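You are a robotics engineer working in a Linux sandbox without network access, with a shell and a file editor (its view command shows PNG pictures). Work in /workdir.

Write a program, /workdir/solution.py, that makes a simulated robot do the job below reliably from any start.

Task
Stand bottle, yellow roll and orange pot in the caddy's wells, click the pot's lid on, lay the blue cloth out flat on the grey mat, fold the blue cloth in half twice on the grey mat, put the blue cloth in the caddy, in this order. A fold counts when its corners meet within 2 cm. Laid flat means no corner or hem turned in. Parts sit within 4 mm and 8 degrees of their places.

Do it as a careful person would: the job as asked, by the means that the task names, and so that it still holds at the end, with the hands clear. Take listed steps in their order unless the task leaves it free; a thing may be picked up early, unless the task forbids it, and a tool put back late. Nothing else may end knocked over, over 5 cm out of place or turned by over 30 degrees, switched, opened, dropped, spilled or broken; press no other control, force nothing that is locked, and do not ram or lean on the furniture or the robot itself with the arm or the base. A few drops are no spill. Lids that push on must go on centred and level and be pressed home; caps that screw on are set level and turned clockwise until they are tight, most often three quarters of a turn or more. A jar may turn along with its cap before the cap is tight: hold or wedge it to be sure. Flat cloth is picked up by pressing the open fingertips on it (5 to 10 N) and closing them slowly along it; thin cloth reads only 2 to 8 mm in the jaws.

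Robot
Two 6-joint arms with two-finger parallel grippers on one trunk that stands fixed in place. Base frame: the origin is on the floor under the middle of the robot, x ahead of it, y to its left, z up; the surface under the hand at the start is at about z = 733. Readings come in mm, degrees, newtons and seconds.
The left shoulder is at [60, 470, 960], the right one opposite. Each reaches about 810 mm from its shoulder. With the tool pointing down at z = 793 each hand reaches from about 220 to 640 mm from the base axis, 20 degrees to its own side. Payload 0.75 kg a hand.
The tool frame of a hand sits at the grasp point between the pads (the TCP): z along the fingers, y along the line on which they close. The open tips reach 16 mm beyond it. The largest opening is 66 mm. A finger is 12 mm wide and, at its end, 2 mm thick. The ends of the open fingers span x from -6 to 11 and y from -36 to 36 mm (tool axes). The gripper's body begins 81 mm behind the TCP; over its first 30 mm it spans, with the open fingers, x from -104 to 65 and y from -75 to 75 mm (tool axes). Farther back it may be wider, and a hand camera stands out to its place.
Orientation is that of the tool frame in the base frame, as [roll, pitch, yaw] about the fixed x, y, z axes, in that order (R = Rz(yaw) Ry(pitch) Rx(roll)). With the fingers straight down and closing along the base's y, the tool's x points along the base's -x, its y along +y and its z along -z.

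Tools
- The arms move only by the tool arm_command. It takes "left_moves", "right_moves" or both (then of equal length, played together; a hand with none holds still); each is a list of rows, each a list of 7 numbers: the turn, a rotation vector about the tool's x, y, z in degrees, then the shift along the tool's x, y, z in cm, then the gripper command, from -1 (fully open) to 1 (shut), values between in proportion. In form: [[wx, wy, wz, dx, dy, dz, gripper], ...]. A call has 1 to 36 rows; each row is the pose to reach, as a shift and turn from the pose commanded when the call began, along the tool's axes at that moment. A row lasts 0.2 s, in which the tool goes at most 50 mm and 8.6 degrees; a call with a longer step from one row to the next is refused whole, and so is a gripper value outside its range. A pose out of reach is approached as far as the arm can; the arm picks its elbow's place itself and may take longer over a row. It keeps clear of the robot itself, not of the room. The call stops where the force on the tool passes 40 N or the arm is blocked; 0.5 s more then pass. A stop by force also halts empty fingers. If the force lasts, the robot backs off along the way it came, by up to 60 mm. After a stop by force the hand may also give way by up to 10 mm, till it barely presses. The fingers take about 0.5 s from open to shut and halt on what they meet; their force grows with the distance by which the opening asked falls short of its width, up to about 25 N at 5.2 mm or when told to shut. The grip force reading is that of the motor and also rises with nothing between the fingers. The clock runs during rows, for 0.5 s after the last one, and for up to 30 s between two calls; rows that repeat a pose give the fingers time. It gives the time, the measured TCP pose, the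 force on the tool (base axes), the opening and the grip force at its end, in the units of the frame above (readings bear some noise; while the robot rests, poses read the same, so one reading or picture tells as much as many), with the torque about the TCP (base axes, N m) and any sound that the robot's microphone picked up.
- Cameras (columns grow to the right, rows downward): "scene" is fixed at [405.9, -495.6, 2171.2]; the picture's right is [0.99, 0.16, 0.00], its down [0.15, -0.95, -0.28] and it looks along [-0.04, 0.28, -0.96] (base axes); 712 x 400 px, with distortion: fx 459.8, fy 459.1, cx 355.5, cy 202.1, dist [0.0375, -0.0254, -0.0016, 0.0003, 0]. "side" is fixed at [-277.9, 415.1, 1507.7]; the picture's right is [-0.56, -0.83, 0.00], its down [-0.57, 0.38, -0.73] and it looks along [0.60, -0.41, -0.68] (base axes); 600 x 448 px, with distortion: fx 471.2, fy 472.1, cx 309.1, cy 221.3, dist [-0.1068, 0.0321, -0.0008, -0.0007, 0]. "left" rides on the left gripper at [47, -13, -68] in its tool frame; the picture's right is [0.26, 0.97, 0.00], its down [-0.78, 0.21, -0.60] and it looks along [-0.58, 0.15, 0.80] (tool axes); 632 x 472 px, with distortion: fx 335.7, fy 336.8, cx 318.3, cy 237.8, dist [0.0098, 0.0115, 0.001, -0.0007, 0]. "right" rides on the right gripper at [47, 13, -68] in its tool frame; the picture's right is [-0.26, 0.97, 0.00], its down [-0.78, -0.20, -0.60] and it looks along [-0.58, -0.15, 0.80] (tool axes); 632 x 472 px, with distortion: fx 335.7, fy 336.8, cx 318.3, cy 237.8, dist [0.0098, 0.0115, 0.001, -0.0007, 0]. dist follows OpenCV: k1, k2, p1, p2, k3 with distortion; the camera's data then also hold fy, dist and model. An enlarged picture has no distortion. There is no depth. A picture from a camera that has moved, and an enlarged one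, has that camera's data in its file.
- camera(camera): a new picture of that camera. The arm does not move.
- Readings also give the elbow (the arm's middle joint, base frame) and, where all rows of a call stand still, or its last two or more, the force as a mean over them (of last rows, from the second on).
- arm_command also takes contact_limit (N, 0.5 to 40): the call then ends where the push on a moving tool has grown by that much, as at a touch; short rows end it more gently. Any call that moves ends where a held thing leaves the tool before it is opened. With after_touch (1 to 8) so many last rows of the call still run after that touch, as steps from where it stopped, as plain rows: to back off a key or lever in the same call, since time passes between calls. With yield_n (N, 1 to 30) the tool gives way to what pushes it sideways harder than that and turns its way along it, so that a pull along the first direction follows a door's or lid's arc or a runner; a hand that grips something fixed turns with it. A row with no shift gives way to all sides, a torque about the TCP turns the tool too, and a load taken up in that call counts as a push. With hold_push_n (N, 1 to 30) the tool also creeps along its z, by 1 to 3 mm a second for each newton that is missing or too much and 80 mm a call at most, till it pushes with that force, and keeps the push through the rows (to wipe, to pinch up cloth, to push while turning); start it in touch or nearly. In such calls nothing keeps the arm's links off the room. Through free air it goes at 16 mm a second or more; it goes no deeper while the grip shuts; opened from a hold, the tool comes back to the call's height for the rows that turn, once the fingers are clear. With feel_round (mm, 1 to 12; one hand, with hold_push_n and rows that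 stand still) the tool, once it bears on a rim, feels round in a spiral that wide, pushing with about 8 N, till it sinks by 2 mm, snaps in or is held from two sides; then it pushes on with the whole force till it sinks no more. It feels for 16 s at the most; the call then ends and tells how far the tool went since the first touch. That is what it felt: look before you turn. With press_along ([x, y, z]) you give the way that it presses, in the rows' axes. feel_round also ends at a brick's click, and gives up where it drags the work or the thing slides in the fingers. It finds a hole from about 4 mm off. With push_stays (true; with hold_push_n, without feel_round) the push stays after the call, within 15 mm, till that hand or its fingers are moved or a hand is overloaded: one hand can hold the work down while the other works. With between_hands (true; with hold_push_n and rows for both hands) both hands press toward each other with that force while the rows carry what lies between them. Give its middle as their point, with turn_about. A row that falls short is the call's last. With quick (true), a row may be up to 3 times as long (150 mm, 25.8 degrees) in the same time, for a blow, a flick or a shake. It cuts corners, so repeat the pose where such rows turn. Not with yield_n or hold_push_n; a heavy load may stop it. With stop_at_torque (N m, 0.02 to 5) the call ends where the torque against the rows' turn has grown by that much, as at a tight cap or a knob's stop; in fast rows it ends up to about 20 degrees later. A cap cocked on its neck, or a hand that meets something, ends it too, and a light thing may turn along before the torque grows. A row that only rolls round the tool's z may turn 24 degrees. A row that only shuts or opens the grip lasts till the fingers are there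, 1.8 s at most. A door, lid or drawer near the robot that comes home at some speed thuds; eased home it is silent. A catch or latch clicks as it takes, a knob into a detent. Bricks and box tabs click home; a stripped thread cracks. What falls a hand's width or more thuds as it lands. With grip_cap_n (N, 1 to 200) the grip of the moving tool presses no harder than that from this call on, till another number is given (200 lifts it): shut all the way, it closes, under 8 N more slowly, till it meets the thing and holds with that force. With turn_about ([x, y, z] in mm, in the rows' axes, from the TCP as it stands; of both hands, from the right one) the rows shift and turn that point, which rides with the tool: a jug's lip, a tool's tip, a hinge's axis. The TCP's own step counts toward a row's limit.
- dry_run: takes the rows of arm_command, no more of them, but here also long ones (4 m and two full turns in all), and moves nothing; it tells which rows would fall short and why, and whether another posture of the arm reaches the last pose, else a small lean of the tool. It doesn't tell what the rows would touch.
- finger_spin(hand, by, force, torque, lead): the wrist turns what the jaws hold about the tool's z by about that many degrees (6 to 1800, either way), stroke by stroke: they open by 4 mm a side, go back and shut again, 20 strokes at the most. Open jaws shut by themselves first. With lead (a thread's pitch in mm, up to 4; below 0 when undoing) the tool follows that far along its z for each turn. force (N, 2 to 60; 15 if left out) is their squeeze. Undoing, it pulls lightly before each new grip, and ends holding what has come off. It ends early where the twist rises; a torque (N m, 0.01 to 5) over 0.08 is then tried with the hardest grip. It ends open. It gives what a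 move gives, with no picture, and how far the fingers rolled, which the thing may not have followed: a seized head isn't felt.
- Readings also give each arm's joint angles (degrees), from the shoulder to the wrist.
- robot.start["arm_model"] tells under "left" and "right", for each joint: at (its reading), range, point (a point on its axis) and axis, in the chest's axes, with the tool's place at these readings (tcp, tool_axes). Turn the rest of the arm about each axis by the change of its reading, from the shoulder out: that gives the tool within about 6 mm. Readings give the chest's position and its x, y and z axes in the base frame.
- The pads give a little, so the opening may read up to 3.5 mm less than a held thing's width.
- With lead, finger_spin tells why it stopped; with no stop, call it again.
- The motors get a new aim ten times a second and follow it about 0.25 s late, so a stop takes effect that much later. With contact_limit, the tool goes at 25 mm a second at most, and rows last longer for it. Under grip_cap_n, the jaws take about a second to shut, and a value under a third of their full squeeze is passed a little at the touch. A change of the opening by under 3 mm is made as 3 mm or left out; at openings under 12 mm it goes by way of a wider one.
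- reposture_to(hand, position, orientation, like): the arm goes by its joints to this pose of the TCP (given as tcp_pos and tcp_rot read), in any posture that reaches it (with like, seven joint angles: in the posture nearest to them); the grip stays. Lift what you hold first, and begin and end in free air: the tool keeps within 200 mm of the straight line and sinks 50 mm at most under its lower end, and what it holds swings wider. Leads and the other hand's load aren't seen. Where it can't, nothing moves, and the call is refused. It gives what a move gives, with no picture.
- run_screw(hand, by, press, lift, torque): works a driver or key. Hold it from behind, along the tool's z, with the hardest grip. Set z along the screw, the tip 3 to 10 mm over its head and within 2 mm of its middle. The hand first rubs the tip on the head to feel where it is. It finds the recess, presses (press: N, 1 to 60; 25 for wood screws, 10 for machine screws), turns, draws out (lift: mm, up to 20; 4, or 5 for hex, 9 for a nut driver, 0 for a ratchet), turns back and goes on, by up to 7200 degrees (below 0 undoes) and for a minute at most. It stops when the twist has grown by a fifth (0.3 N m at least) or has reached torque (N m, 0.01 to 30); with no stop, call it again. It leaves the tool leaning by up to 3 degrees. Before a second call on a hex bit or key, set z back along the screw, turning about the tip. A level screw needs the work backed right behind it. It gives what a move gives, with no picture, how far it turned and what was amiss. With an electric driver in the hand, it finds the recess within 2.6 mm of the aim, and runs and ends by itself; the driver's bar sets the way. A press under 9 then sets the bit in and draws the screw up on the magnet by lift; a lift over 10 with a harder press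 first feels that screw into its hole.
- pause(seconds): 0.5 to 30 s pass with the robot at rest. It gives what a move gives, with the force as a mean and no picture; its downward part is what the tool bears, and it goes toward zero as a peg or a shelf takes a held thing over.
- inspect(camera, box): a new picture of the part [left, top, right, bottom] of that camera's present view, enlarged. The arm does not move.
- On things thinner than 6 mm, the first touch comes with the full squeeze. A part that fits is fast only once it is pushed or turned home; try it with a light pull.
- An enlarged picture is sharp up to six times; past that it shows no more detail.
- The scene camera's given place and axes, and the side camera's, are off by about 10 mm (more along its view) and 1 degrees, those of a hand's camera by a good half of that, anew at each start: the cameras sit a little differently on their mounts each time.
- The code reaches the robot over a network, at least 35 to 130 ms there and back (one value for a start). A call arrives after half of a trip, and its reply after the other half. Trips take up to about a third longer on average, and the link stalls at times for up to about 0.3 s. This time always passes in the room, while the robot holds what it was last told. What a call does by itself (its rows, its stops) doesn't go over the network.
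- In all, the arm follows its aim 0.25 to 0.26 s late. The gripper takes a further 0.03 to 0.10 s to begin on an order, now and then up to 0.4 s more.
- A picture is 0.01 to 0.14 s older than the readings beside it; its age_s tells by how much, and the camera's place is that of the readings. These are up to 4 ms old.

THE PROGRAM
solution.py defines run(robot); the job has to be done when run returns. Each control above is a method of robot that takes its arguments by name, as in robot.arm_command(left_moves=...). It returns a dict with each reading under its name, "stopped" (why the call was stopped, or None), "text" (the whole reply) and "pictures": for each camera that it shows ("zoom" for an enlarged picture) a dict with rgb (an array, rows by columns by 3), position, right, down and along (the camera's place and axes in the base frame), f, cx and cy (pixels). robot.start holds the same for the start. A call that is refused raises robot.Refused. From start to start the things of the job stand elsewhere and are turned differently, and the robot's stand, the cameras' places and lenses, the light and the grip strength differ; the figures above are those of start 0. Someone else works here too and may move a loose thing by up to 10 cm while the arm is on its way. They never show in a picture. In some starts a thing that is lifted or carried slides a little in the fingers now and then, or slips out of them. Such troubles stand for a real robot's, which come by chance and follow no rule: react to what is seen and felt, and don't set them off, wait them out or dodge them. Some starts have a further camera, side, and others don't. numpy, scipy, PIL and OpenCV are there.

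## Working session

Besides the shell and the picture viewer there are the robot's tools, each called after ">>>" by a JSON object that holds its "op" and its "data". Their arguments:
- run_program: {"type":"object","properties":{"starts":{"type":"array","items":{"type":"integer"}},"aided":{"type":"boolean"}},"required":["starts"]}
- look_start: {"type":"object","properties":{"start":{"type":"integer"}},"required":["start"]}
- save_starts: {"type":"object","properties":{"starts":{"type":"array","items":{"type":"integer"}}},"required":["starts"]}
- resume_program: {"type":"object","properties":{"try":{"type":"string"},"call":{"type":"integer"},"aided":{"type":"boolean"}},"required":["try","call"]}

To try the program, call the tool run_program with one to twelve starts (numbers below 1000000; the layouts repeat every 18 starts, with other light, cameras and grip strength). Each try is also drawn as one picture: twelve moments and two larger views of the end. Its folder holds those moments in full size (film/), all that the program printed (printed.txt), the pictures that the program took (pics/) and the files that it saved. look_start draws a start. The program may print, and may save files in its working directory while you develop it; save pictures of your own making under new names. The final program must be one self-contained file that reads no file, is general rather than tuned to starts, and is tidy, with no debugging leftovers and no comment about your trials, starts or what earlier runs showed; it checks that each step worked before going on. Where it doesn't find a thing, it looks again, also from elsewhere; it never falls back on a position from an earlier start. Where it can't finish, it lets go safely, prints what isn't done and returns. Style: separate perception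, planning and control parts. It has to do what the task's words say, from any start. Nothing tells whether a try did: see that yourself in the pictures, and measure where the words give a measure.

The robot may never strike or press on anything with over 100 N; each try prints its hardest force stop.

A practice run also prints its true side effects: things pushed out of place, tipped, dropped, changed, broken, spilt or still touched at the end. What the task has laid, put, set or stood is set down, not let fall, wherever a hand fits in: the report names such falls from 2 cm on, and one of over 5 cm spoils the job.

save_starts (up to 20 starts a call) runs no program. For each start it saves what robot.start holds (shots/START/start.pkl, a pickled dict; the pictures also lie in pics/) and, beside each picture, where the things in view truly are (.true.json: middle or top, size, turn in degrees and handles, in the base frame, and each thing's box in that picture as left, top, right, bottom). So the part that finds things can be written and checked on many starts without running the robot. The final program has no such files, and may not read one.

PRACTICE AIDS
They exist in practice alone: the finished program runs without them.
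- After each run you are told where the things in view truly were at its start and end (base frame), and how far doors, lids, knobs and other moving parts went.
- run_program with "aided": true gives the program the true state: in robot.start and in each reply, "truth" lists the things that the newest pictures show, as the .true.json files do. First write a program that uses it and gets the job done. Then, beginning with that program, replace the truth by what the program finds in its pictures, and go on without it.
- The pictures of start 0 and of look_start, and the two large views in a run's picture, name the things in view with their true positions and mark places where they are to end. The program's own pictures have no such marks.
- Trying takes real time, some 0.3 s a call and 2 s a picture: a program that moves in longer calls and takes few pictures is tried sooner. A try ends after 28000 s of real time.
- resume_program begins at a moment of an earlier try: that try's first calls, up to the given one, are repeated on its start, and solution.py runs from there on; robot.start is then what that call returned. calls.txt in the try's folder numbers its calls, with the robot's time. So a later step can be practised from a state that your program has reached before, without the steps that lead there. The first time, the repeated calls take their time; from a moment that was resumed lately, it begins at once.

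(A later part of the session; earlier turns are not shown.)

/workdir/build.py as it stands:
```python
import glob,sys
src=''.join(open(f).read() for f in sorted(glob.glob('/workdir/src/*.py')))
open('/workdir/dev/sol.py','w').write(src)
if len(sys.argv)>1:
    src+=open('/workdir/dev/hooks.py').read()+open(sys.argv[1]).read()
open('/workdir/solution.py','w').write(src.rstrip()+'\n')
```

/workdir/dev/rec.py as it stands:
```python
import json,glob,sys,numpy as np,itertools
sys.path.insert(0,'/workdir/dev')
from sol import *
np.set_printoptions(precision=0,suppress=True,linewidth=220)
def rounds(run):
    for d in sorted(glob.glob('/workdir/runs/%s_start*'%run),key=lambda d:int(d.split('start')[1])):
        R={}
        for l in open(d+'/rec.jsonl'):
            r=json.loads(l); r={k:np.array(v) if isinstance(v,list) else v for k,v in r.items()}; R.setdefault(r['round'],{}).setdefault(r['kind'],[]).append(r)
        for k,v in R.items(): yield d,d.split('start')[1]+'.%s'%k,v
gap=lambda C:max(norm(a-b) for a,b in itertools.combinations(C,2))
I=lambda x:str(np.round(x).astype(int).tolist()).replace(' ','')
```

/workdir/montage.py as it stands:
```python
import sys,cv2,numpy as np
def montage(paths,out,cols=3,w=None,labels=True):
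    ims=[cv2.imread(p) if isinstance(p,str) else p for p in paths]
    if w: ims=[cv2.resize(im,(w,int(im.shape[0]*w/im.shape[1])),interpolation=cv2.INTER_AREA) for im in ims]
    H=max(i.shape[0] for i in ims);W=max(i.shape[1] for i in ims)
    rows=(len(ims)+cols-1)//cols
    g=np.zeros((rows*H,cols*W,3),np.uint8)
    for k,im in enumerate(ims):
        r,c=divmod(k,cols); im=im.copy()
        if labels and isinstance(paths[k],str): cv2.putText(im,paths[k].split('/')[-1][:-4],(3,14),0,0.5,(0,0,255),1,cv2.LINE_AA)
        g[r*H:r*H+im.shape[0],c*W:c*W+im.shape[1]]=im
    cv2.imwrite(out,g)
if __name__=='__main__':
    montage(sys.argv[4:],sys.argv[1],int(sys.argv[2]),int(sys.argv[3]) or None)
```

View /workdir/pics/m.png

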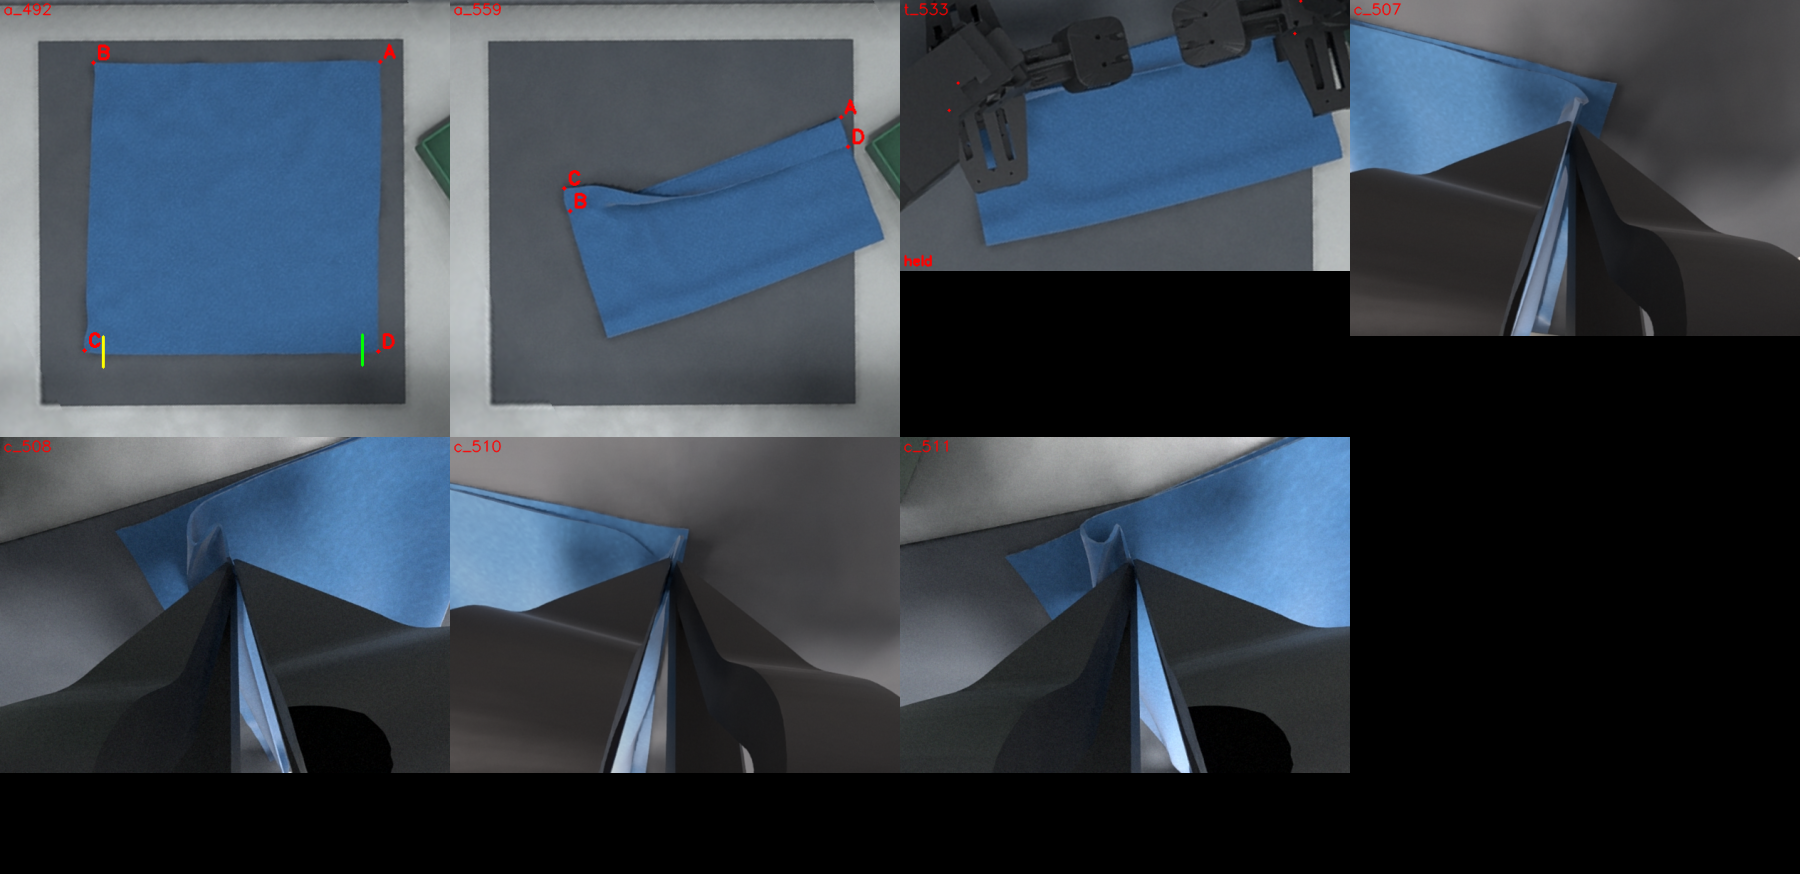

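```bash
cd /workdir && d=runs/118_start40; ls $d/film; cat $d/rec.jsonl | cut -c1-600; diff <(sed -n '/def _close/,/def _lift_all/p' src_bak9/80_cloth.py) <(sed -n '/def _close/,/def _lift_all/p' src/80_cloth.py); head -20 runs/107_start40/log.txt | cut -c1-250; python3 montage.py pics/m.png 3 600 $d/v_505.png $d/film/*0[1-5]*
```

```text
00_558s.png
01_558s.png
02_588s.png
03_588s.png
04_588s.png
05_615s.png
06_615s.png
07_648s.png
08_648s.png
09_648s.png
10_657s.png
11_657s.png
{"kind": "flat", "n": 492, "round": 0, "C": [[594.9, -227.0, 734.0], [592.1, 63.0, 740.0], [302.0, 72.2, 738.0], [300.9, -224.8, 734.0]], "quad": [[300.1, -224.9], [595.0, -226.3], [592.3, 61.2], [298.3, 69.6]], "view": "492", "open": 0.98}
{"kind": "pinch", "n": 503, "round": 0, "ok": true, "view": "492", "ps": [{"arm": "left", "edge": [298.4293982307487, 53.62408797245564], "way": [0.9999814002990118, 0.0060991028871013], "depth": 18.0, "yaw": -89.65054497916405, "lean": 0, "got": 1.9}, {"arm": "right", "edge": [300.0306182142993, -208.90471847283445], "way": [0.9999814002990118, 0.0060991028871013], "depth": 18.0, "yaw": 90.34945502083595, "lean": 4, "got": 1.1}]}
{"kind": "drawn", "n": 505, "round": 0, "C": [[446.0, -240.9, 734.0], [445.1, 52.1, 741.0], [244.0, 69.8, 880.0], [247.8, -220.2, 880.0]], "target": [[444.5, 49.3], [445.7, -239.4]], "tips": [[242.6, 52.0, 873.2], [246.7, -209.1, 874.7]], "open": [1.9, 1.1], "layers": 1, "edges": [[298.4, 53.6], [300.0, -208.9]], "source": [[298.3, 69.6], [300.1, -224.9]], "way": 0.23556388582470333}
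{"kind": "held", "n": 533, "round": 0, "C": [[513.0, -242.5, 734.0], [446.2, 36.1, 734.0], [422.2, 42.9, 750.0], [484.9, -235.7, 744.0]], "target": [[433.8, 42.8], [512.8, -240.8]], "tips": [[424.5, 26.5, 742.5], [482.5, -224.7, 738.1]], "lifts": [15.3, 15.3], "layers": 1, "view": "w_533"}
{"kind": "released", "n": 535, "round": 0, "C": [[539.9, -235.3, 734.0], [443.2, 38.1, 735.0], [440.2, 36.1, 771.0], [507.0, -237.5, 747.0]], "tips": [[443.8, 35.4, 782.8], [500.6, -222.5, 777.7]], "open": [39.9, 39.9], "layers": 1}
{"kind": "fold1", "n": 559, "round": 0, "C": [[539.0, -237.3, 734.0], [443.2, 36.1, 734.0], [465.2, 42.2, 741.0], [508.0, -243.5, 739.0]], "quad": [[414.6, -281.1], [538.8, -237.2], [437.4, 38.5], [315.0, -2.1]], "view": "559", "blunt": [1.9, 2.2, 1.6, 1.6], "wav": 21.986126998057507}
6c6,7
<         for rows in (9, 4, 4):
---
>         for _ in range(4):
>             rows = max(4, round(pinches[0].arm.opening / 3.5))
LOOK 493 0.98 spread 1.01 diam 416 len [295. 288. 294. 295.] skew 2 blunt [ 2.1  1.5 -0.4  2.2] wav 2.7 c [ 14. -13.] gaps [290. 419. 294. 290. 409. 297.] [[594, -226, 734], [592, 63, 740], [301, 72, 738], [300, -224, 734]]
     .pinch l y-89 l0 -> 1.9 r y90 l4 -> 1.1
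LOOK 503 0.69 spread 0.35 diam 310 len [106. 291.  97. 296.] skew 3 blunt [ 0.   1.6 -0.1  1.1] wav 1.1 c [-41. -13.] gaps [294. 386. 248. 235. 372. 290.] [[444, -226, 734], [437, 67, 741], [242, 70, 873], [247, -219, 884]]
    before comb [[446, -229, 734], [434, 68, 734], [427, 66, 736], [441, -223, 741]] [297. 295.  10.   8. 291. 289.]
    after comb [[446, -228, 734], [433, 65, 734], [432, 63, 736], [441, -223, 741]] [293. 291.  10.   3. 288. 286.]
    before comb [[446, -228, 734], [433, 65, 734], [432, 63, 736], [441, -223, 741]] [293. 291.  10.   3. 288. 286.]
    after comb [[446, -225, 734], [433, 65, 734], [433, 63, 736], [442, -222, 739]] [290. 288.   7.   3. 287. 285.]
LOOK 539 0.5 spread 0.51 diam 325 len [149. 288. 143. 297.] skew 3 blunt [1.7 1.9 1.6 2. ] wav 6.0 c [-65. -16.] gaps [290. 288.   7.   3. 287. 285.] [[445, -224, 734], [433, 65, 734], [433, 63, 736], [441, -221, 739]]
LOOK 553 0.51 spread 0.51 diam 326 len [299. 149. 288. 146.] skew 3 blunt [3.1 1.8 1.6 1.6] wav 4.5 c [18. 64.] gaps [289. 288.   7.   2. 286. 285.] [[588, 83, 734], [301, 57, 734], [302, 58, 735], [585, 78, 739]]
     .cloth_share 0.00
     .pinch l y92 l-8 -> 1.9 r y-87 l-20 -> 2.3
LOOK 568 0.35 spread 0.19 diam 187 len [116. 149. 100. 149.] skew 6 blunt [0.  1.4 0.9 0.6] wav 1.1 c [-45.  57.] gaps [239. 242.   6.   7. 234. 237.] [[434, 68, 734], [250, 45, 885], [250, 50, 890], [432, 65, 739]]
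    before comb [[454, 72, 734], [441, 59, 748], [467, 63, 734], [452, 69, 739]] [23. 16.  6. 30. 17. 17.]
    after comb [[451, 71, 734], [445, 63, 744], [465, 64, 734], [450, 67, 738]] [14. 16.  6. 22.  9. 16.]
LOOK 605 0.26 spread 0.26 diam 204 len [145. 150. 155. 149.] skew 3 blunt [0.4 7.8 7.9 1.3] wav 1.3 c [-39.  58.] gaps [14. 16.  6. 22.  9. 16.] [[450, 71, 734], [445, 63, 744], [465, 64, 734], [450, 67, 738]]
saved folded0 at call 605 real 248
```

View /workdir/pics/m.png

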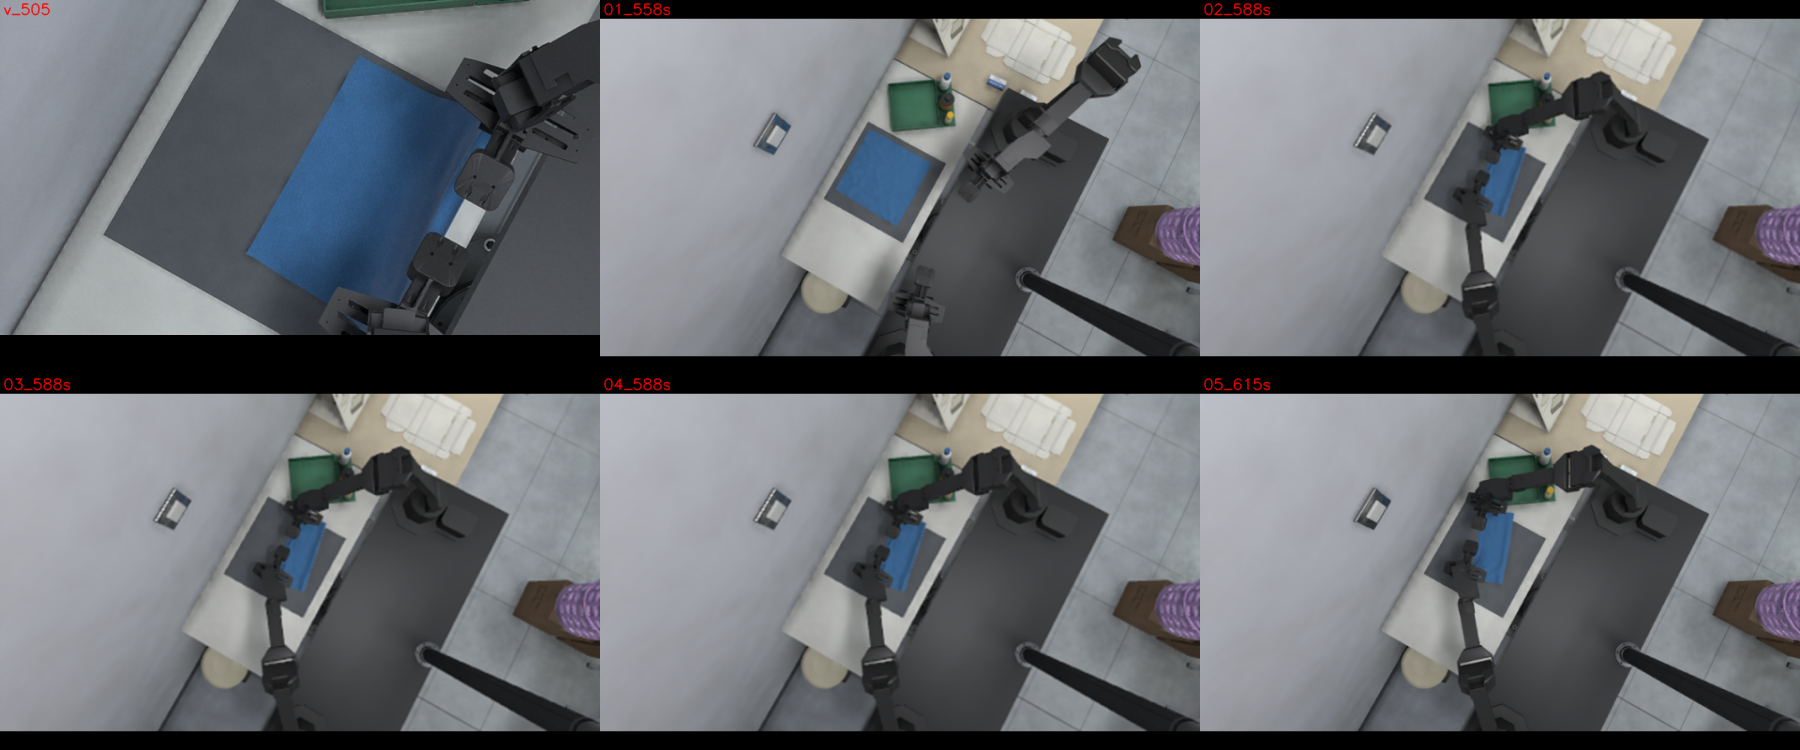

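```bash
cd /workdir && python3 build.py dev/multi.py
```

```text
(no output)
```

>>> {"op": "run_program", "data": {"starts": [60,62,63,64,67,70,71,72,73,74,75,77], "aided": true}}

```text
start 60: the program ran to its end; ended at 1040 s after 672 calls; force stops 0; side effects: none; picture: runs/119_start60/film.png
truly, at the start (base frame, mm): caddy middle [488.0, -302.0, 745.0], turned 7.0 degrees; small cleaner bottle middle [296.0, 445.0, 782.0], turned 167.0 degrees; bag roll middle [469.0, 248.0, 772.0], turned -91.0 degrees; shard pot middle [319.0, 368.0, 760.0], turned -128.0 degrees; shard pot lid middle [351.0, 276.0, 743.0], turned 54.0 degrees; blue cloth middle [628.0, 352.0, 748.0], its own corners [[654.0, 428.0, 731.0], [614.0, 365.0, 731.0], [560.0, 223.0, 731.0], [575.0, 404.0, 733.0]], 27% lying open; grey mat top [475.0, 29.0, 733.0], turned -90.0 degrees; caddy top [492.0, -337.0, 734.0], turned 7.0 degrees
truly, at the end (base frame, mm): caddy middle [489.0, -300.0, 745.0], turned 7.0 degrees; small cleaner bottle middle [407.0, -213.0, 786.0], turned 129.0 degrees; bag roll middle [553.0, -193.0, 776.0], turned 96.0 degrees; shard pot middle [484.0, -202.0, 764.0], turned 15.0 degrees; shard pot lid middle [484.0, -202.0, 801.0], turned -80.0 degrees; blue cloth middle [521.0, 42.0, 742.0], its own corners [[549.0, 250.0, 738.0], [513.0, 2.0, 735.0], [576.0, -49.0, 739.0], [459.0, -8.0, 737.0]], 33% lying open; grey mat top [475.0, 29.0, 733.0], turned -90.0 degrees; caddy top [494.0, -335.0, 734.0], turned 7.0 degrees; blue tablet carton middle [268.0, -555.0, 738.0], turned 3.0 degrees

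start 62: the program ran to its end; ended at 1637 s after 1098 calls; force stops 0; side effects: none; picture: runs/119_start62/film.png
truly, at the start (base frame, mm): caddy middle [515.0, -335.0, 745.0], turned 37.0 degrees; small cleaner bottle middle [411.0, 319.0, 782.0], turned 70.0 degrees; bag roll middle [332.0, 289.0, 772.0], turned -10.0 degrees; shard pot middle [301.0, 433.0, 760.0], turned -74.0 degrees; shard pot lid middle [457.0, 411.0, 743.0], turned -1.0 degrees; blue cloth middle [657.0, 312.0, 744.0], its own corners [[666.0, 401.0, 731.0], [626.0, 334.0, 731.0], [616.0, 170.0, 734.0], [688.0, 308.0, 752.0]], 21% lying open; grey mat top [475.0, 29.0, 733.0], turned -90.0 degrees; caddy top [537.0, -363.0, 734.0], turned 37.0 degrees
truly, at the end (base frame, mm): caddy middle [518.0, -334.0, 745.0], turned 36.0 degrees; small cleaner bottle middle [402.0, -298.0, 786.0], turned 51.0 degrees; bag roll middle [521.0, -209.0, 776.0], turned -147.0 degrees; shard pot middle [464.0, -252.0, 764.0], turned 144.0 degrees; shard pot lid middle [464.0, -252.0, 801.0], turned -93.0 degrees; blue cloth middle [534.0, -341.0, 742.0], its own corners [[458.0, -349.0, 735.0], [444.0, -342.0, 743.0], [493.0, -383.0, 735.0], [496.0, -366.0, 735.0]], 24% lying open; grey mat top [475.0, 29.0, 733.0], turned -90.0 degrees; caddy top [539.0, -362.0, 734.0], turned 36.0 degrees; green tablet carton middle [128.0, -555.0, 738.0], turned -2.0 degrees
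truly, parts that move: white order box left lid wing turns from 90 (shut) to 0 (open) degrees: 0 at the start, 0 to 0 on the way, 0 at the end

start 63: the program ran to its end; ended at 1563 s after 985 calls; force stops 0; side effects: none; picture: runs/119_start63/film.png
truly, at the start (base frame, mm): caddy middle [385.0, -305.0, 745.0], turned -6.0 degrees; small cleaner bottle middle [314.0, 317.0, 782.0], turned -67.0 degrees; bag roll middle [297.0, 413.0, 772.0], turned 147.0 degrees; shard pot middle [380.0, 427.0, 760.0], turned 14.0 degrees; shard pot lid middle [409.0, 301.0, 743.0], turned 12.0 degrees; blue cloth middle [613.0, 333.0, 749.0], its own corners [[615.0, 435.0, 731.0], [637.0, 342.0, 731.0], [573.0, 189.0, 734.0], [699.0, 318.0, 760.0]], 29% lying open; grey mat top [475.0, 29.0, 733.0], turned -90.0 degrees; caddy top [382.0, -340.0, 734.0], turned -6.0 degrees
truly, at the end (base frame, mm): caddy middle [387.0, -304.0, 745.0], turned -7.0 degrees; small cleaner bottle middle [328.0, -198.0, 786.0], turned -109.0 degrees; bag roll middle [476.0, -215.0, 776.0], turned -63.0 degrees; shard pot middle [405.0, -207.0, 764.0], turned 179.0 degrees; shard pot lid middle [405.0, -207.0, 801.0], turned -105.0 degrees; blue cloth middle [418.0, 220.0, 739.0], its own corners [[363.0, 132.0, 740.0], [441.0, 39.0, 734.0], [406.0, 166.0, 735.0], [401.0, 377.0, 738.0]], 46% lying open; grey mat top [475.0, 29.0, 733.0], turned -90.0 degrees; caddy top [383.0, -338.0, 734.0], turned -7.0 degrees; green tablet carton middle [128.0, -555.0, 738.0], turned -2.0 degrees; blue tablet carton middle [268.0, -555.0, 738.0], turned 3.0 degrees
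truly, parts that move: white order box left lid wing turns from 90 (shut) to 0 (open) degrees: 0 at the start, 0 to 0 on the way, 0 at the end; white order box left back ear turns from 90 (shut) to 0 (open) degrees: 0 at the start, 0 to 0 on the way, 0 at the end; white order box lid flap turns from 90 (shut) to 0 (open) degrees: 0 at the start, 0 to 0 on the way, 0 at the end; white order box left side turns from 90 (shut) to 0 (open) degrees: 0 at the start, 0 to 0 on the way, 0 at the end; white order box left front ear turns from 90 (shut) to 0 (open) degrees: -0 at the start, -0 to -0 on the way, -0 at the end; white order box lid turns from 90 (shut) to 0 (open) degrees: -0 at the start, -0 to -0 on the way, -0 at the end

start 64: the program ran to its end; ended at 1530 s after 999 calls; force stops 0; side effects: none; picture: runs/119_start64/film.png
truly, at the start (base frame, mm): caddy middle [449.0, -357.0, 745.0], turned 177.0 degrees; small cleaner bottle middle [409.0, 275.0, 782.0], turned -179.0 degrees; bag roll middle [437.0, 219.0, 772.0], turned 149.0 degrees; shard pot middle [292.0, 337.0, 760.0], turned 146.0 degrees; shard pot lid middle [422.0, 394.0, 743.0], turned 111.0 degrees; blue cloth middle [578.0, 315.0, 750.0], its own corners [[568.0, 399.0, 731.0], [606.0, 342.0, 731.0], [582.0, 167.0, 731.0], [588.0, 350.0, 773.0]], 21% lying open; grey mat top [425.0, -21.0, 733.0], turned -90.0 degrees; caddy top [451.0, -322.0, 734.0], turned 177.0 degrees
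truly, at the end (base frame, mm): caddy middle [449.0, -357.0, 745.0], turned 177.0 degrees; small cleaner bottle middle [515.0, -459.0, 786.0], turned -69.0 degrees; bag roll middle [367.0, -451.0, 776.0], turned 177.0 degrees; shard pot middle [437.0, -455.0, 764.0], turned 160.0 degrees; shard pot lid middle [437.0, -455.0, 801.0], turned 164.0 degrees; blue cloth middle [440.0, -337.0, 742.0], its own corners [[503.0, -416.0, 750.0], [489.0, -419.0, 736.0], [488.0, -419.0, 735.0], [472.0, -417.0, 735.0]], 24% lying open; grey mat top [425.0, -21.0, 733.0], turned -90.0 degrees; caddy top [451.0, -323.0, 734.0], turned 177.0 degrees
truly, parts that move: white order box left lid wing turns from 90 (shut) to 0 (open) degrees: 0 at the start, 0 to 0 on the way, 0 at the end; white order box left back ear turns from 90 (shut) to 0 (open) degrees: 0 at the start, 0 to 0 on the way, 0 at the end; white order box lid flap turns from 90 (shut) to 0 (open) degrees: 0 at the start, 0 to 0 on the way, 0 at the end; white order box lid turns from 90 (shut) to 0 (open) degrees: -0 at the start, -0 to -0 on the way, -0 at the end; white order box left side turns from 90 (shut) to 0 (open) degrees: 0 at the start, 0 to 0 on the way, 0 at the end; white order box left front ear turns from 90 (shut) to 0 (open) degrees: -0 at the start, -0 to -0 on the way, -0 at the end; white order box back wall turns from 90 (shut) to 0 (open) degrees: -0 at the start, -0 to -0 on the way, -0 at the end

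start 67: the program ran to its end; ended at 1496 s after 1057 calls; force stops 0; side effects: none; picture: runs/119_start67/film.png
truly, at the start (base frame, mm): caddy middle [367.0, -350.0, 745.0], turned -179.0 degrees; small cleaner bottle middle [335.0, 206.0, 782.0], turned 89.0 degrees; bag roll middle [407.0, 223.0, 772.0], turned -158.0 degrees; shard pot middle [366.0, 388.0, 760.0], turned 128.0 degrees; shard pot lid middle [480.0, 304.0, 743.0], turned 0.0 degrees; blue cloth middle [635.0, 285.0, 748.0], its own corners [[626.0, 377.0, 731.0], [619.0, 287.0, 731.0], [605.0, 153.0, 736.0], [661.0, 191.0, 746.0]], 19% lying open; grey mat top [475.0, -21.0, 733.0], turned -90.0 degrees; caddy top [367.0, -315.0, 734.0], turned -179.0 degrees
truly, at the end (base frame, mm): caddy middle [367.0, -350.0, 745.0], turned -180.0 degrees; small cleaner bottle middle [438.0, -448.0, 786.0], turned -133.0 degrees; bag roll middle [290.0, -449.0, 776.0], turned -127.0 degrees; shard pot middle [362.0, -448.0, 764.0], turned 147.0 degrees; shard pot lid middle [362.0, -448.0, 801.0], turned 67.0 degrees; blue cloth middle [325.0, 28.0, 744.0], its own corners [[228.0, 40.0, 749.0], [252.0, 29.0, 766.0], [281.0, 55.0, 733.0], [300.0, 49.0, 740.0]], 22% lying open; grey mat top [475.0, -21.0, 733.0], turned -90.0 degrees; caddy top [367.0, -315.0, 734.0], turned -180.0 degrees
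truly, parts that move: white order box left lid wing turns from 90 (shut) to 0 (open) degrees: 0 at the start, 0 to 0 on the way, 0 at the end; white order box left back ear turns from 90 (shut) to 0 (open) degrees: 0 at the start, 0 to 0 on the way, 0 at the end; white order box lid flap turns from 90 (shut) to 0 (open) degrees: 0 at the start, 0 to 0 on the way, 0 at the end; white order box left side turns from 90 (shut) to 0 (open) degrees: 0 at the start, 0 to 0 on the way, 0 at the end; white order box lid turns from 90 (shut) to 0 (open) degrees: -0 at the start, -0 to -0 on the way, -0 at the end; white order box left front ear turns from 90 (shut) to 0 (open) degrees: -0 at the start, -0 to -0 on the way, -0 at the end; white order box back wall turns from 90 (shut) to 0 (open) degrees: -0 at the start, -0 to -0 on the way, -0 at the end

start 70: the program ran to its end; ended at 1635 s after 1064 calls; force stops 0; side effects: none; picture: runs/119_start70/film.png
truly, at the start (base frame, mm): caddy middle [540.0, -390.0, 745.0], turned -38.0 degrees; small cleaner bottle middle [439.0, 230.0, 782.0], turned -101.0 degrees; bag roll middle [396.0, 352.0, 772.0], turned 169.0 degrees; shard pot middle [520.0, 228.0, 760.0], turned 165.0 degrees; shard pot lid middle [538.0, 377.0, 743.0], turned -108.0 degrees; blue cloth middle [658.0, 261.0, 746.0], its own corners [[669.0, 343.0, 731.0], [669.0, 266.0, 731.0], [624.0, 120.0, 734.0], [626.0, 246.0, 745.0]], 21% lying open; grey mat top [525.0, -21.0, 733.0], turned -90.0 degrees; caddy top [518.0, -417.0, 734.0], turned -38.0 degrees
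truly, at the end (base frame, mm): caddy middle [540.0, -390.0, 745.0], turned -39.0 degrees; small cleaner bottle middle [546.0, -269.0, 786.0], turned 143.0 degrees; bag roll middle [661.0, -363.0, 776.0], turned -169.0 degrees; shard pot middle [606.0, -318.0, 764.0], turned -77.0 degrees; shard pot lid middle [606.0, -318.0, 801.0], turned 78.0 degrees; blue cloth middle [516.0, -412.0, 741.0], its own corners [[519.0, -511.0, 735.0], [517.0, -510.0, 740.0], [545.0, -499.0, 735.0], [485.0, -416.0, 737.0]], 26% lying open; grey mat top [525.0, -21.0, 733.0], turned -90.0 degrees; caddy top [518.0, -417.0, 734.0], turned -39.0 degrees

start 71: the program ran to its end; ended at 1762 s after 1195 calls; force stops 0; side effects: none; picture: runs/119_start71/film.png
truly, at the start (base frame, mm): caddy middle [466.0, -299.0, 745.0], turned -92.0 degrees; small cleaner bottle middle [450.0, 348.0, 782.0], turned 142.0 degrees; bag roll middle [280.0, 289.0, 772.0], turned -129.0 degrees; shard pot middle [349.0, 327.0, 760.0], turned -105.0 degrees; shard pot lid middle [317.0, 415.0, 743.0], turned 44.0 degrees; blue cloth middle [646.0, 386.0, 749.0], its own corners [[656.0, 463.0, 731.0], [650.0, 381.0, 731.0], [634.0, 233.0, 731.0], [694.0, 383.0, 768.0]], 21% lying open; grey mat top [475.0, 29.0, 733.0], turned -90.0 degrees; caddy top [431.0, -298.0, 734.0], turned -92.0 degrees
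truly, at the end (base frame, mm): caddy middle [466.0, -300.0, 745.0], turned -92.0 degrees; small cleaner bottle middle [567.0, -233.0, 786.0], turned -36.0 degrees; bag roll middle [562.0, -381.0, 776.0], turned -40.0 degrees; shard pot middle [564.0, -309.0, 764.0], turned -20.0 degrees; shard pot lid middle [564.0, -309.0, 801.0], turned 175.0 degrees; blue cloth middle [458.0, 66.0, 735.0], its own corners [[593.0, -88.0, 734.0], [586.0, 185.0, 743.0], [323.0, 225.0, 734.0], [307.0, -66.0, 741.0]], 96% lying open; grey mat top [475.0, 29.0, 733.0], turned -90.0 degrees; caddy top [431.0, -298.0, 734.0], turned -92.0 degrees; blue tablet carton middle [268.0, -555.0, 738.0], turned 3.0 degrees
truly, parts that move: white order box left lid wing turns from 90 (shut) to 0 (open) degrees: 0 at the start, 0 to 0 on the way, 0 at the end; white order box left back ear turns from 90 (shut) to 0 (open) degrees: 0 at the start, 0 to 0 on the way, 0 at the end; white order box left side turns from 90 (shut) to 0 (open) degrees: 0 at the start, 0 to 0 on the way, 0 at the end; white order box lid flap turns from 90 (shut) to 0 (open) degrees: 0 at the start, 0 to 0 on the way, 0 at the end; white order box lid turns from 90 (shut) to 0 (open) degrees: -0 at the start, -0 to -0 on the way, -0 at the end

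start 72: the program ran to its end; ended at 1505 s after 1035 calls; force stops 0; side effects: none; picture: runs/119_start72/film.png
truly, at the start (base frame, mm): caddy middle [440.0, -356.0, 745.0], turned -39.0 degrees; small cleaner bottle middle [367.0, 453.0, 782.0], turned 39.0 degrees; bag roll middle [440.0, 281.0, 772.0], turned -80.0 degrees; shard pot middle [304.0, 262.0, 760.0], turned 79.0 degrees; shard pot lid middle [317.0, 370.0, 743.0], turned 5.0 degrees; blue cloth middle [590.0, 281.0, 747.0], its own corners [[586.0, 360.0, 731.0], [590.0, 276.0, 731.0], [605.0, 131.0, 734.0], [511.0, 255.0, 731.0]], 25% lying open; grey mat top [425.0, 29.0, 733.0], turned -90.0 degrees; caddy top [418.0, -384.0, 734.0], turned -39.0 degrees
truly, at the end (base frame, mm): caddy middle [440.0, -358.0, 745.0], turned -38.0 degrees; small cleaner bottle middle [445.0, -238.0, 786.0], turned -77.0 degrees; bag roll middle [561.0, -328.0, 776.0], turned 12.0 degrees; shard pot middle [505.0, -286.0, 764.0], turned -137.0 degrees; shard pot lid middle [505.0, -286.0, 801.0], turned -141.0 degrees; blue cloth middle [405.0, -405.0, 750.0], its own corners [[522.0, -393.0, 739.0], [514.0, -397.0, 738.0], [406.0, -377.0, 738.0], [517.0, -387.0, 737.0]], 25% lying open; grey mat top [425.0, 29.0, 733.0], turned -90.0 degrees; caddy top [418.0, -385.0, 734.0], turned -38.0 degrees; blue tablet carton middle [218.0, -555.0, 738.0], turned 3.0 degrees
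truly, parts that move: white order box left lid wing turns from 90 (shut) to 0 (open) degrees: 0 at the start, 0 to 0 on the way, 0 at the end; white order box left back ear turns from 90 (shut) to 0 (open) degrees: 0 at the start, 0 to 0 on the way, 0 at the end; white order box left side turns from 90 (shut) to 0 (open) degrees: 0 at the start, 0 to 0 on the way, 0 at the end; white order box lid turns from 90 (shut) to 0 (open) degrees: -0 at the start, -0 to -0 on the way, -0 at the end; white order box back wall turns from 90 (shut) to 0 (open) degrees: -0 at the start, -0 to -0 on the way, -0 at the end; white order box lid flap turns from 90 (shut) to 0 (open) degrees: 0 at the start, 0 to 0 on the way, 0 at the end

start 73: the program ran to its end; ended at 1968 s after 1348 calls; force stops 1, the hardest at 40 N; side effects: none; picture: runs/119_start73/film.png
truly, at the start (base frame, mm): caddy middle [464.0, -336.0, 745.0], turned 50.0 degrees; small cleaner bottle middle [307.0, 428.0, 782.0], turned 63.0 degrees; bag roll middle [372.0, 295.0, 772.0], turned 105.0 degrees; shard pot middle [396.0, 380.0, 760.0], turned -47.0 degrees; shard pot lid middle [486.0, 284.0, 743.0], turned 111.0 degrees; blue cloth middle [630.0, 314.0, 751.0], its own corners [[656.0, 418.0, 731.0], [650.0, 329.0, 731.0], [580.0, 196.0, 734.0], [553.0, 328.0, 731.0]], 26% lying open; grey mat top [475.0, 29.0, 733.0], turned -90.0 degrees; caddy top [491.0, -358.0, 734.0], turned 50.0 degrees
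truly, at the end (base frame, mm): caddy middle [466.0, -344.0, 745.0], turned 50.0 degrees; small cleaner bottle middle [345.0, -335.0, 786.0], turned 47.0 degrees; bag roll middle [440.0, -221.0, 776.0], turned -9.0 degrees; shard pot middle [395.0, -276.0, 764.0], turned -137.0 degrees; shard pot lid middle [395.0, -276.0, 801.0], turned 44.0 degrees; blue cloth middle [501.0, -381.0, 742.0], its own corners [[509.0, -269.0, 742.0], [519.0, -300.0, 745.0], [503.0, -316.0, 756.0], [510.0, -269.0, 739.0]], 27% lying open; grey mat top [475.0, 29.0, 733.0], turned -90.0 degrees; caddy top [493.0, -367.0, 734.0], turned 50.0 degrees; green tablet carton middle [128.0, -555.0, 738.0], turned -2.0 degrees
truly, parts that move: white order box left back ear turns from 90 (shut) to 0 (open) degrees: 0 at the start, 0 to 0 on the way, 0 at the end; white order box left lid wing turns from 90 (shut) to 0 (open) degrees: 0 at the start, 0 to 0 on the way, 0 at the end; white order box left side turns from 90 (shut) to 0 (open) degrees: 0 at the start, 0 to 0 on the way, 0 at the end; white order box left front ear turns from 90 (shut) to 0 (open) degrees: -0 at the start, -0 to -0 on the way, -0 at the end; white order box lid turns from 90 (shut) to 0 (open) degrees: -0 at the start, -0 to -0 on the way, -0 at the end; white order box lid flap turns from 90 (shut) to 0 (open) degrees: 0 at the start, 0 to 0 on the way, 0 at the end; white order box back wall turns from 90 (shut) to 0 (open) degrees: -0 at the start, -0 to -0 on the way, -0 at the end

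start 74: the program ran to its end; ended at 1810 s after 1211 calls; force stops 0; side effects: none; picture: runs/119_start74/film.png
truly, at the start (base frame, mm): caddy middle [476.0, -285.0, 745.0], turned 93.0 degrees; small cleaner bottle middle [351.0, 305.0, 782.0], turned 11.0 degrees; bag roll middle [495.0, 275.0, 772.0], turned 150.0 degrees; shard pot middle [299.0, 460.0, 760.0], turned 9.0 degrees; shard pot lid middle [477.0, 379.0, 743.0], turned 96.0 degrees; blue cloth middle [643.0, 373.0, 747.0], its own corners [[682.0, 446.0, 731.0], [636.0, 381.0, 731.0], [554.0, 298.0, 731.0], [687.0, 349.0, 731.0]], 20% lying open; grey mat top [475.0, 29.0, 733.0], turned -90.0 degrees; caddy top [511.0, -283.0, 734.0], turned 93.0 degrees
truly, at the end (base frame, mm): caddy middle [475.0, -287.0, 745.0], turned 93.0 degrees; small cleaner bottle middle [381.0, -363.0, 786.0], turned 52.0 degrees; bag roll middle [374.0, -214.0, 776.0], turned 85.0 degrees; shard pot middle [377.0, -286.0, 764.0], turned -57.0 degrees; shard pot lid middle [377.0, -286.0, 801.0], turned 100.0 degrees; blue cloth middle [463.0, -5.0, 736.0], its own corners [[318.0, 51.0, 740.0], [598.0, 69.0, 749.0], [604.0, 71.0, 742.0], [314.0, 51.0, 734.0]], 50% lying open; grey mat top [475.0, 29.0, 733.0], turned -90.0 degrees; caddy top [510.0, -285.0, 734.0], turned 93.0 degrees
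truly, parts that move: white order box left back ear turns from 90 (shut) to 0 (open) degrees: 0 at the start, 0 to 0 on the way, 0 at the end; white order box left lid wing turns from 90 (shut) to 0 (open) degrees: 0 at the start, 0 to 0 on the way, 0 at the end; white order box lid turns from 90 (shut) to 0 (open) degrees: -0 at the start, -0 to -0 on the way, -0 at the end; white order box back wall turns from 90 (shut) to 0 (open) degrees: -0 at the start, -0 to -0 on the way, -0 at the end; white order box lid flap turns from 90 (shut) to 0 (open) degrees: 0 at the start, 0 to 0 on the way, 0 at the end

start 75: the program ran to its end; ended at 977 s after 707 calls; force stops 0; side effects: none; picture: runs/119_start75/film.png
truly, at the start (base frame, mm): caddy middle [462.0, -341.0, 745.0], turned -133.0 degrees; small cleaner bottle middle [471.0, 261.0, 782.0], turned -78.0 degrees; bag roll middle [298.0, 237.0, 772.0], turned 122.0 degrees; shard pot middle [369.0, 391.0, 760.0], turned -113.0 degrees; shard pot lid middle [316.0, 305.0, 743.0], turned 77.0 degrees; blue cloth middle [629.0, 347.0, 747.0], its own corners [[653.0, 430.0, 731.0], [608.0, 376.0, 731.0], [589.0, 213.0, 734.0], [548.0, 328.0, 731.0]], 23% lying open; grey mat top [475.0, 29.0, 733.0], turned -90.0 degrees; caddy top [437.0, -317.0, 734.0], turned -133.0 degrees
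truly, at the end (base frame, mm): caddy middle [465.0, -341.0, 745.0], turned -133.0 degrees; small cleaner bottle middle [585.0, -357.0, 786.0], turned 43.0 degrees; bag roll middle [483.0, -464.0, 776.0], turned -173.0 degrees; shard pot middle [533.0, -412.0, 764.0], turned -71.0 degrees; shard pot lid middle [533.0, -412.0, 801.0], turned 177.0 degrees; blue cloth middle [454.0, 54.0, 735.0], its own corners [[599.0, -87.0, 734.0], [573.0, 191.0, 734.0], [305.0, 194.0, 742.0], [311.0, -91.0, 738.0]], 97% lying open; grey mat top [475.0, 29.0, 733.0], turned -90.0 degrees; caddy top [439.0, -318.0, 734.0], turned -133.0 degrees; blue tablet carton middle [268.0, -555.0, 738.0], turned 3.0 degrees
truly, parts that move: white order box left lid wing turns from 90 (shut) to 0 (open) degrees: 0 at the start, 0 to 0 on the way, 0 at the end; white order box left back ear turns from 90 (shut) to 0 (open) degrees: 0 at the start, 0 to 0 on the way, 0 at the end; white order box left side turns from 90 (shut) to 0 (open) degrees: 0 at the start, 0 to 0 on the way, 0 at the end; white order box lid flap turns from 90 (shut) to 0 (open) degrees: 0 at the start, 0 to 0 on the way, 0 at the end; white order box lid turns from 90 (shut) to 0 (open) degrees: -0 at the start, -0 to -0 on the way, -0 at the end; white order box back wall turns from 90 (shut) to 0 (open) degrees: -0 at the start, -0 to -0 on the way, -0 at the end

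start 77: the program ran to its end; ended at 1664 s after 1136 calls; force stops 0; side effects: none; picture: runs/119_start77/film.png
truly, at the start (base frame, mm): caddy middle [443.0, -340.0, 745.0], turned -152.0 degrees; small cleaner bottle middle [368.0, 323.0, 782.0], turned 13.0 degrees; bag roll middle [274.0, 260.0, 772.0], turned -113.0 degrees; shard pot middle [482.0, 295.0, 760.0], turned 32.0 degrees; shard pot lid middle [417.0, 432.0, 743.0], turned 141.0 degrees; blue cloth middle [603.0, 363.0, 748.0], its own corners [[628.0, 449.0, 731.0], [596.0, 362.0, 731.0], [563.0, 220.0, 731.0], [533.0, 391.0, 733.0]], 24% lying open; grey mat top [475.0, 29.0, 733.0], turned -90.0 degrees; caddy top [426.0, -309.0, 734.0], turned -152.0 degrees
truly, at the end (base frame, mm): caddy middle [444.0, -340.0, 745.0], turned -152.0 degrees; small cleaner bottle middle [554.0, -393.0, 786.0], turned 142.0 degrees; bag roll middle [422.0, -462.0, 776.0], turned -63.0 degrees; shard pot middle [484.0, -430.0, 764.0], turned 48.0 degrees; shard pot lid middle [484.0, -430.0, 801.0], turned -121.0 degrees; blue cloth middle [416.0, -301.0, 746.0], its own corners [[374.0, -401.0, 738.0], [368.0, -373.0, 740.0], [374.0, -380.0, 738.0], [380.0, -399.0, 744.0]], 24% lying open; grey mat top [475.0, 29.0, 733.0], turned -90.0 degrees; caddy top [427.0, -309.0, 734.0], turned -152.0 degrees; blue tablet carton middle [268.0, -555.0, 738.0], turned 3.0 degrees
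truly, parts that move: white order box lid flap turns from 90 (shut) to 0 (open) degrees: 0 at the start, 0 to 0 on the way, 0 at the end; white order box lid turns from 90 (shut) to 0 (open) degrees: -0 at the start, -0 to -0 on the way, -0 at the end; white order box left side turns from 90 (shut) to 0 (open) degrees: 0 at the start, 0 to 0 on the way, 0 at the end; white order box back wall turns from 90 (shut) to 0 (open) degrees: -0 at the start, -0 to -0 on the way, -0 at the end; white order box right lid wing turns from 90 (shut) to 0 (open) degrees: 0 at the start, 0 to 0 on the way, 0 at the end
```

```bash
cd /workdir && python3 dev/ms.py 119; grep -l Traceback runs/119*/log.txt
```

```text
60 
   368: .26tx .26tx .26tx .27t .35tx .35t .46t .49tx .48t .50t .45t .43t .40t .44t .39sl .59sl .39t .40t .38t .41sl 671 Stopped: the cloth could not be laid flat. Not in the ca
62 
   375: .21tx .23t .44sl .49S+ .98S- |462| 1=9 t=9 2=15 s=97 
   625: .24f .32t .30tx .30t .28t .30sl .49sl .38t .26t .33sl .52S+x .53S+ .00C .99S- .00C .00S+ .00S-x .98C .99S- |917| 1=8 t=9 2=27? s=64
63 
   361: .30tx .31t .45slRRRRR .46sl .64S+ .98S- .99C .99S+!! .99C |513| 1=22 t=23? 2=30? s=79? 
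   682: .21f .55t .51sl .67S+ .99C .99C .99S+ .99C .99S+ .99S- .98S+ .94C .95S- .00C .00C .99S+ .99C .00t .35t .52t 984 Stopped: the cloth could not be laid flat. Not in the ca
64 
   407: .20tx .20tRRRRx .19tx .19t .28t .39t .52sl .74S+x .72S+ .98S+ |564| 1=13? t=12 2=13 s=28 
   713: .21f .26t .42sl .28S+x .30S+ .33sl .34S+ .91S- |860| 1=11? t=11 2=13 s=34
67 
   399: .18t .59sl .78S- |455| 1=7 t=7x 2=10 s=16 
   646: .25f .19t .40slx .40sl .46S+ .93S- .98S- |762| 1=8? t=7 2=27?xx s=73?
70R 
   389: .21t .49slx .48sl .40sl .40S+ .90S-!! .56f .40tx .41t .40sl .62S+ .01S+ .99C .99C .00S+ .00S+ .01C .01C |681| 1=10 t=10x 
   801: .48t .44t .56sl .78S- .00C .00S- |901| 1=7 t=7? 2=14? s=102
71 
   410: .21t .43sl .58S+ .99S- |474| 1=11 t=9x 
   584: .49t .39tx .39tx .39t .36t .41slx .41sl .53S+ .01C |712| 1=9 t=10 2=23 s=31 
   899: .26f .33t .44t .55sl .61S+ .85S- .96C .97S+ .98C .97S+ .97C .97S+x .95C .95S+ .97C .97S+ .98C .98C .98S+ .98C 1194 Stopped: the cloth could not be laid flat. Not in the c
72 
   397: .23tRRRRx .23t .55sl .55S+ .00C |476| 1=11 t=11 2=15 s=26 
   665: .24f .36t .42t .40slx .38slx .39sl .33sl .43t .39t .50sl .52S+ .99C .00S+ .00C |883| 1=5 t=5 2=9 s=117?
73F 
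   479: .24tx .25t!! .25tx .25t .41sl .36S+x .37slx .37sl .57S+ .89S- .99C .99S- .00C .00S+ .99C .00S- |728| 1=19? t=13 2=22x s=85 
   978: .24f .20t .45sl .48t .51sl .59S+ .98C .98C .98C .98S+ .00C |1146| 1=12 t=11 2=20 s=50?
74 
   380: .18tx .18t .48slx .47slx .47sl .38S+ .89S-x .91S- |515| 1=9 t=9 2=22 s=47 
   662: .25f .40t .41sl .63S+ .99S- .97S+ .00S- .98C .98S+ .00C .00S- |839| 1=13 t=13 2=12 s=25? 
   989: .24f .40t .31t .41t .32t .54sl .74S+ |1101| 1=16 t=16x
75 
   397: .23tx .23tx .23tx .23tx .22t .44t!! .55t .43tx .43t .48t .51t .49sl .54sl .52S+ .79S- .78S+ .82S- .99S- .98C .99C 706 Stopped: the cloth could not be laid flat. Not in the ca
77 
   389: .23tx .24tx .24t .47sl .62S+ .89S- .99C .99S+ .98C .99C .98S+! .99C |573| 1=22 t=23x 
   681: .53t .53sl .66S+ .99S-! |752| 1=9 t=9 2=66? 
   847: .26t .24t .42sl .51S+ .97C .97C .97S- .99C .99S+ .99S-x |987|! 1=11 t=11 2=20 s=29
runs/119_start60/log.txt
runs/119_start63/log.txt
runs/119_start71/log.txt
runs/119_start75/log.txt
```

```bash
cd /workdir/dev && cat > a10.py <<'EOF'
from rec import *
run=sys.argv[1]
for d in sorted(glob.glob('/workdir/runs/%s_start*'%run),key=lambda d:int(d.split('start')[1])):
    on=False
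    for l in open(d+'/rec.jsonl'):
        r=json.loads(l); k=r['kind']
        if k=='fold2': on=True; print('\n'+d.split('start')[1],r['round'],end=': ')
        if k=='flat': on=False
        if not on: continue
        C=np.array(r['C']) if r.get('C') else None
        if k=='pinch': print('[p l%d %s]'%(r['ps'][0]['lean'],r['ps'][0]['got']),end=' ')
        elif k=='check': print('chk@%d %.2f g%.0f z%s'%(r['n'],r['share'],gap(C),I(C[:,2])),end=' ')
        else: print('%s@%d=%.0f'%(k,r['n'],gap(C)),end=' ')
        if k=='stowed': on=False
EOF
python3 a10.py 119
```

```text
62 0: fold2@553=15 shoved@566=14 shoved@582=14 chk@600 0.28 g12 z[739,740,740,736] [p l4 4.0] in@606=90 let@608=96 stowed@625=97 
62 1: fold2@1030=27 shoved@1043=25 shoved@1059=25 chk@1073 0.00 g26 z[739,745,735,738] [p l4 3.7] in@1079=64 let@1081=63 stowed@1095=64 
63 0: fold2@605=30 shoved@618=32 shoved@632=32 chk@649 0.48 g31 z[735,737,742,745] chk@661 0.18 g32 z[735,737,739,740] [p l0 2.3] in@667=72 let@669=72 stowed@682=79 
64 0: fold2@645=13 shoved@657=14 chk@670 0.53 g24 z[767,786,764,774] chk@682 0.48 g32 z[784,792,761,771] chk@693 0.08 g34 z[782,792,759,766] [p l20 4.4] in@698=34 let@700=25 stowed@713=28 
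64 1: fold2@952=13 shoved@963=14 chk@976 0.01 g30 z[794,776,774,765] [p l4 4.7] in@981=30 let@983=24 stowed@996=34 
67 0: fold2@586=10 shoved@595=9 shoved@610=9 chk@624 0.17 g12 z[734,741,739,736] [p l0 3.1] in@629=22 let@631=19 stowed@646=16 
67 1: fold2@869=27 shoved@881=27 shoved@895=26 chk@908 0.71 g43 z[767,765,734,735] chk@923 0.48 g38 z[773,776,741,744] chk@937 0.51 g43 z[774,787,744,749] chk@951 0.38 g38 z[772,785,747,753] [p l16 4.1] shoved@969=37 shoved@985=36 chk@1002 0.40 g45 z[770,770,740,741] chk@1016 0.42 g55 z[772,772,741,741] chk@1030 0.83 g69 z[771,786,749,752] chk@1045 0.69 g70 z[772,790,751,758] [p l16 6.5] stowed@1054=73 
70 1: fold2@997=14 shoved@1006=14 shoved@1020=15 chk@1037 0.00 g16 z[736,741,739,734] [p l0 3.0] in@1043=103 let@1045=104 stowed@1061=103 
71 1: fold2@840=23 shoved@849=24 shoved@862=23 chk@878 0.14 g21 z[735,742,744,736] [p l0 3.5] in@883=34 let@885=34 stowed@899=31 
72 0: fold2@594=15 shoved@602=15 chk@616 0.50 g32 z[765,762,794,773] chk@628 0.49 g34 z[762,759,793,776] chk@641 0.17 g36 z[766,762,798,778] [p l0 3.2] in@646=37 let@648=23 stowed@665=26 
72 1: fold2@982=9 shoved@995=10 chk@1008 0.05 g19 z[777,769,766,783] [p l4 7.6] in@1013=120 let@1015=119 stowed@1032=117 
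73 0: fold2@841=22 shoved@853=20 shoved@865=21 chk@878 0.40 g20 z[738,735,747,738] chk@890 0.77 g20 z[739,737,749,738] chk@904 0.61 g18 z[739,736,748,737] chk@916 0.42 g22 z[737,734,745,735] [p l0 6.2] shoved@930=22 chk@943 0.35 g22 z[736,734,743,734] chk@956 0.00 g21 z[736,734,741,734] [p l0 5.9] in@962=83 let@964=84 stowed@978=85 
73 1: fold2@1255=20 shoved@1267=20 shoved@1281=19 shoved@1295=20 shoved@1308=20 chk@1324 0.28 g33 z[767,775,782,757] [p l0 2.8] in@1330=52 let@1332=46 stowed@1345=50 
74 0: fold2@604=22 shoved@612=22 chk@625 0.62 g33 z[766,782,789,758] chk@639 0.00 g34 z[772,771,780,760] [p l4 5.2] in@645=36 let@647=39 stowed@662=47 
74 1: fold2@933=12 shoved@943=12 shoved@955=12 chk@968 0.00 g16 z[768,781,769,770] [p l4 4.4] in@974=17 let@976=19 stowed@989=25 
77 1: fold2@847=66 [p l-12 1.9] [p l0 1.8] [p l0 1.2] [p l4 2.9] [p l0 1.6] [p l4 1.6] [p l0 0.0] 
77 2: fold2@1074=20 shoved@1086=21 shoved@1098=20 chk@1112 0.01 g24 z[769,770,766,779] [p l4 2.2] in@1117=24 let@1119=25 stowed@1133=29 
```

```bash
cd /workdir && f=""; for x in "62 553 569 585" "63 605 621 635" "67 586 598 613" "70 997 1009 1023" "73 841 856 868" "71 840 852 865"; do set -- $x; for n in $2 $3 $4; do f="$f $(ls runs/119_start$1/a_*.png | awk -F'a_' -v n=$n '{k=$2+0; if (k>=n-1 && k<=n+2) print}' | head -1)"; done; done; python3 montage.py pics/m.png 6 310 $f
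```

```text
(no output)
```

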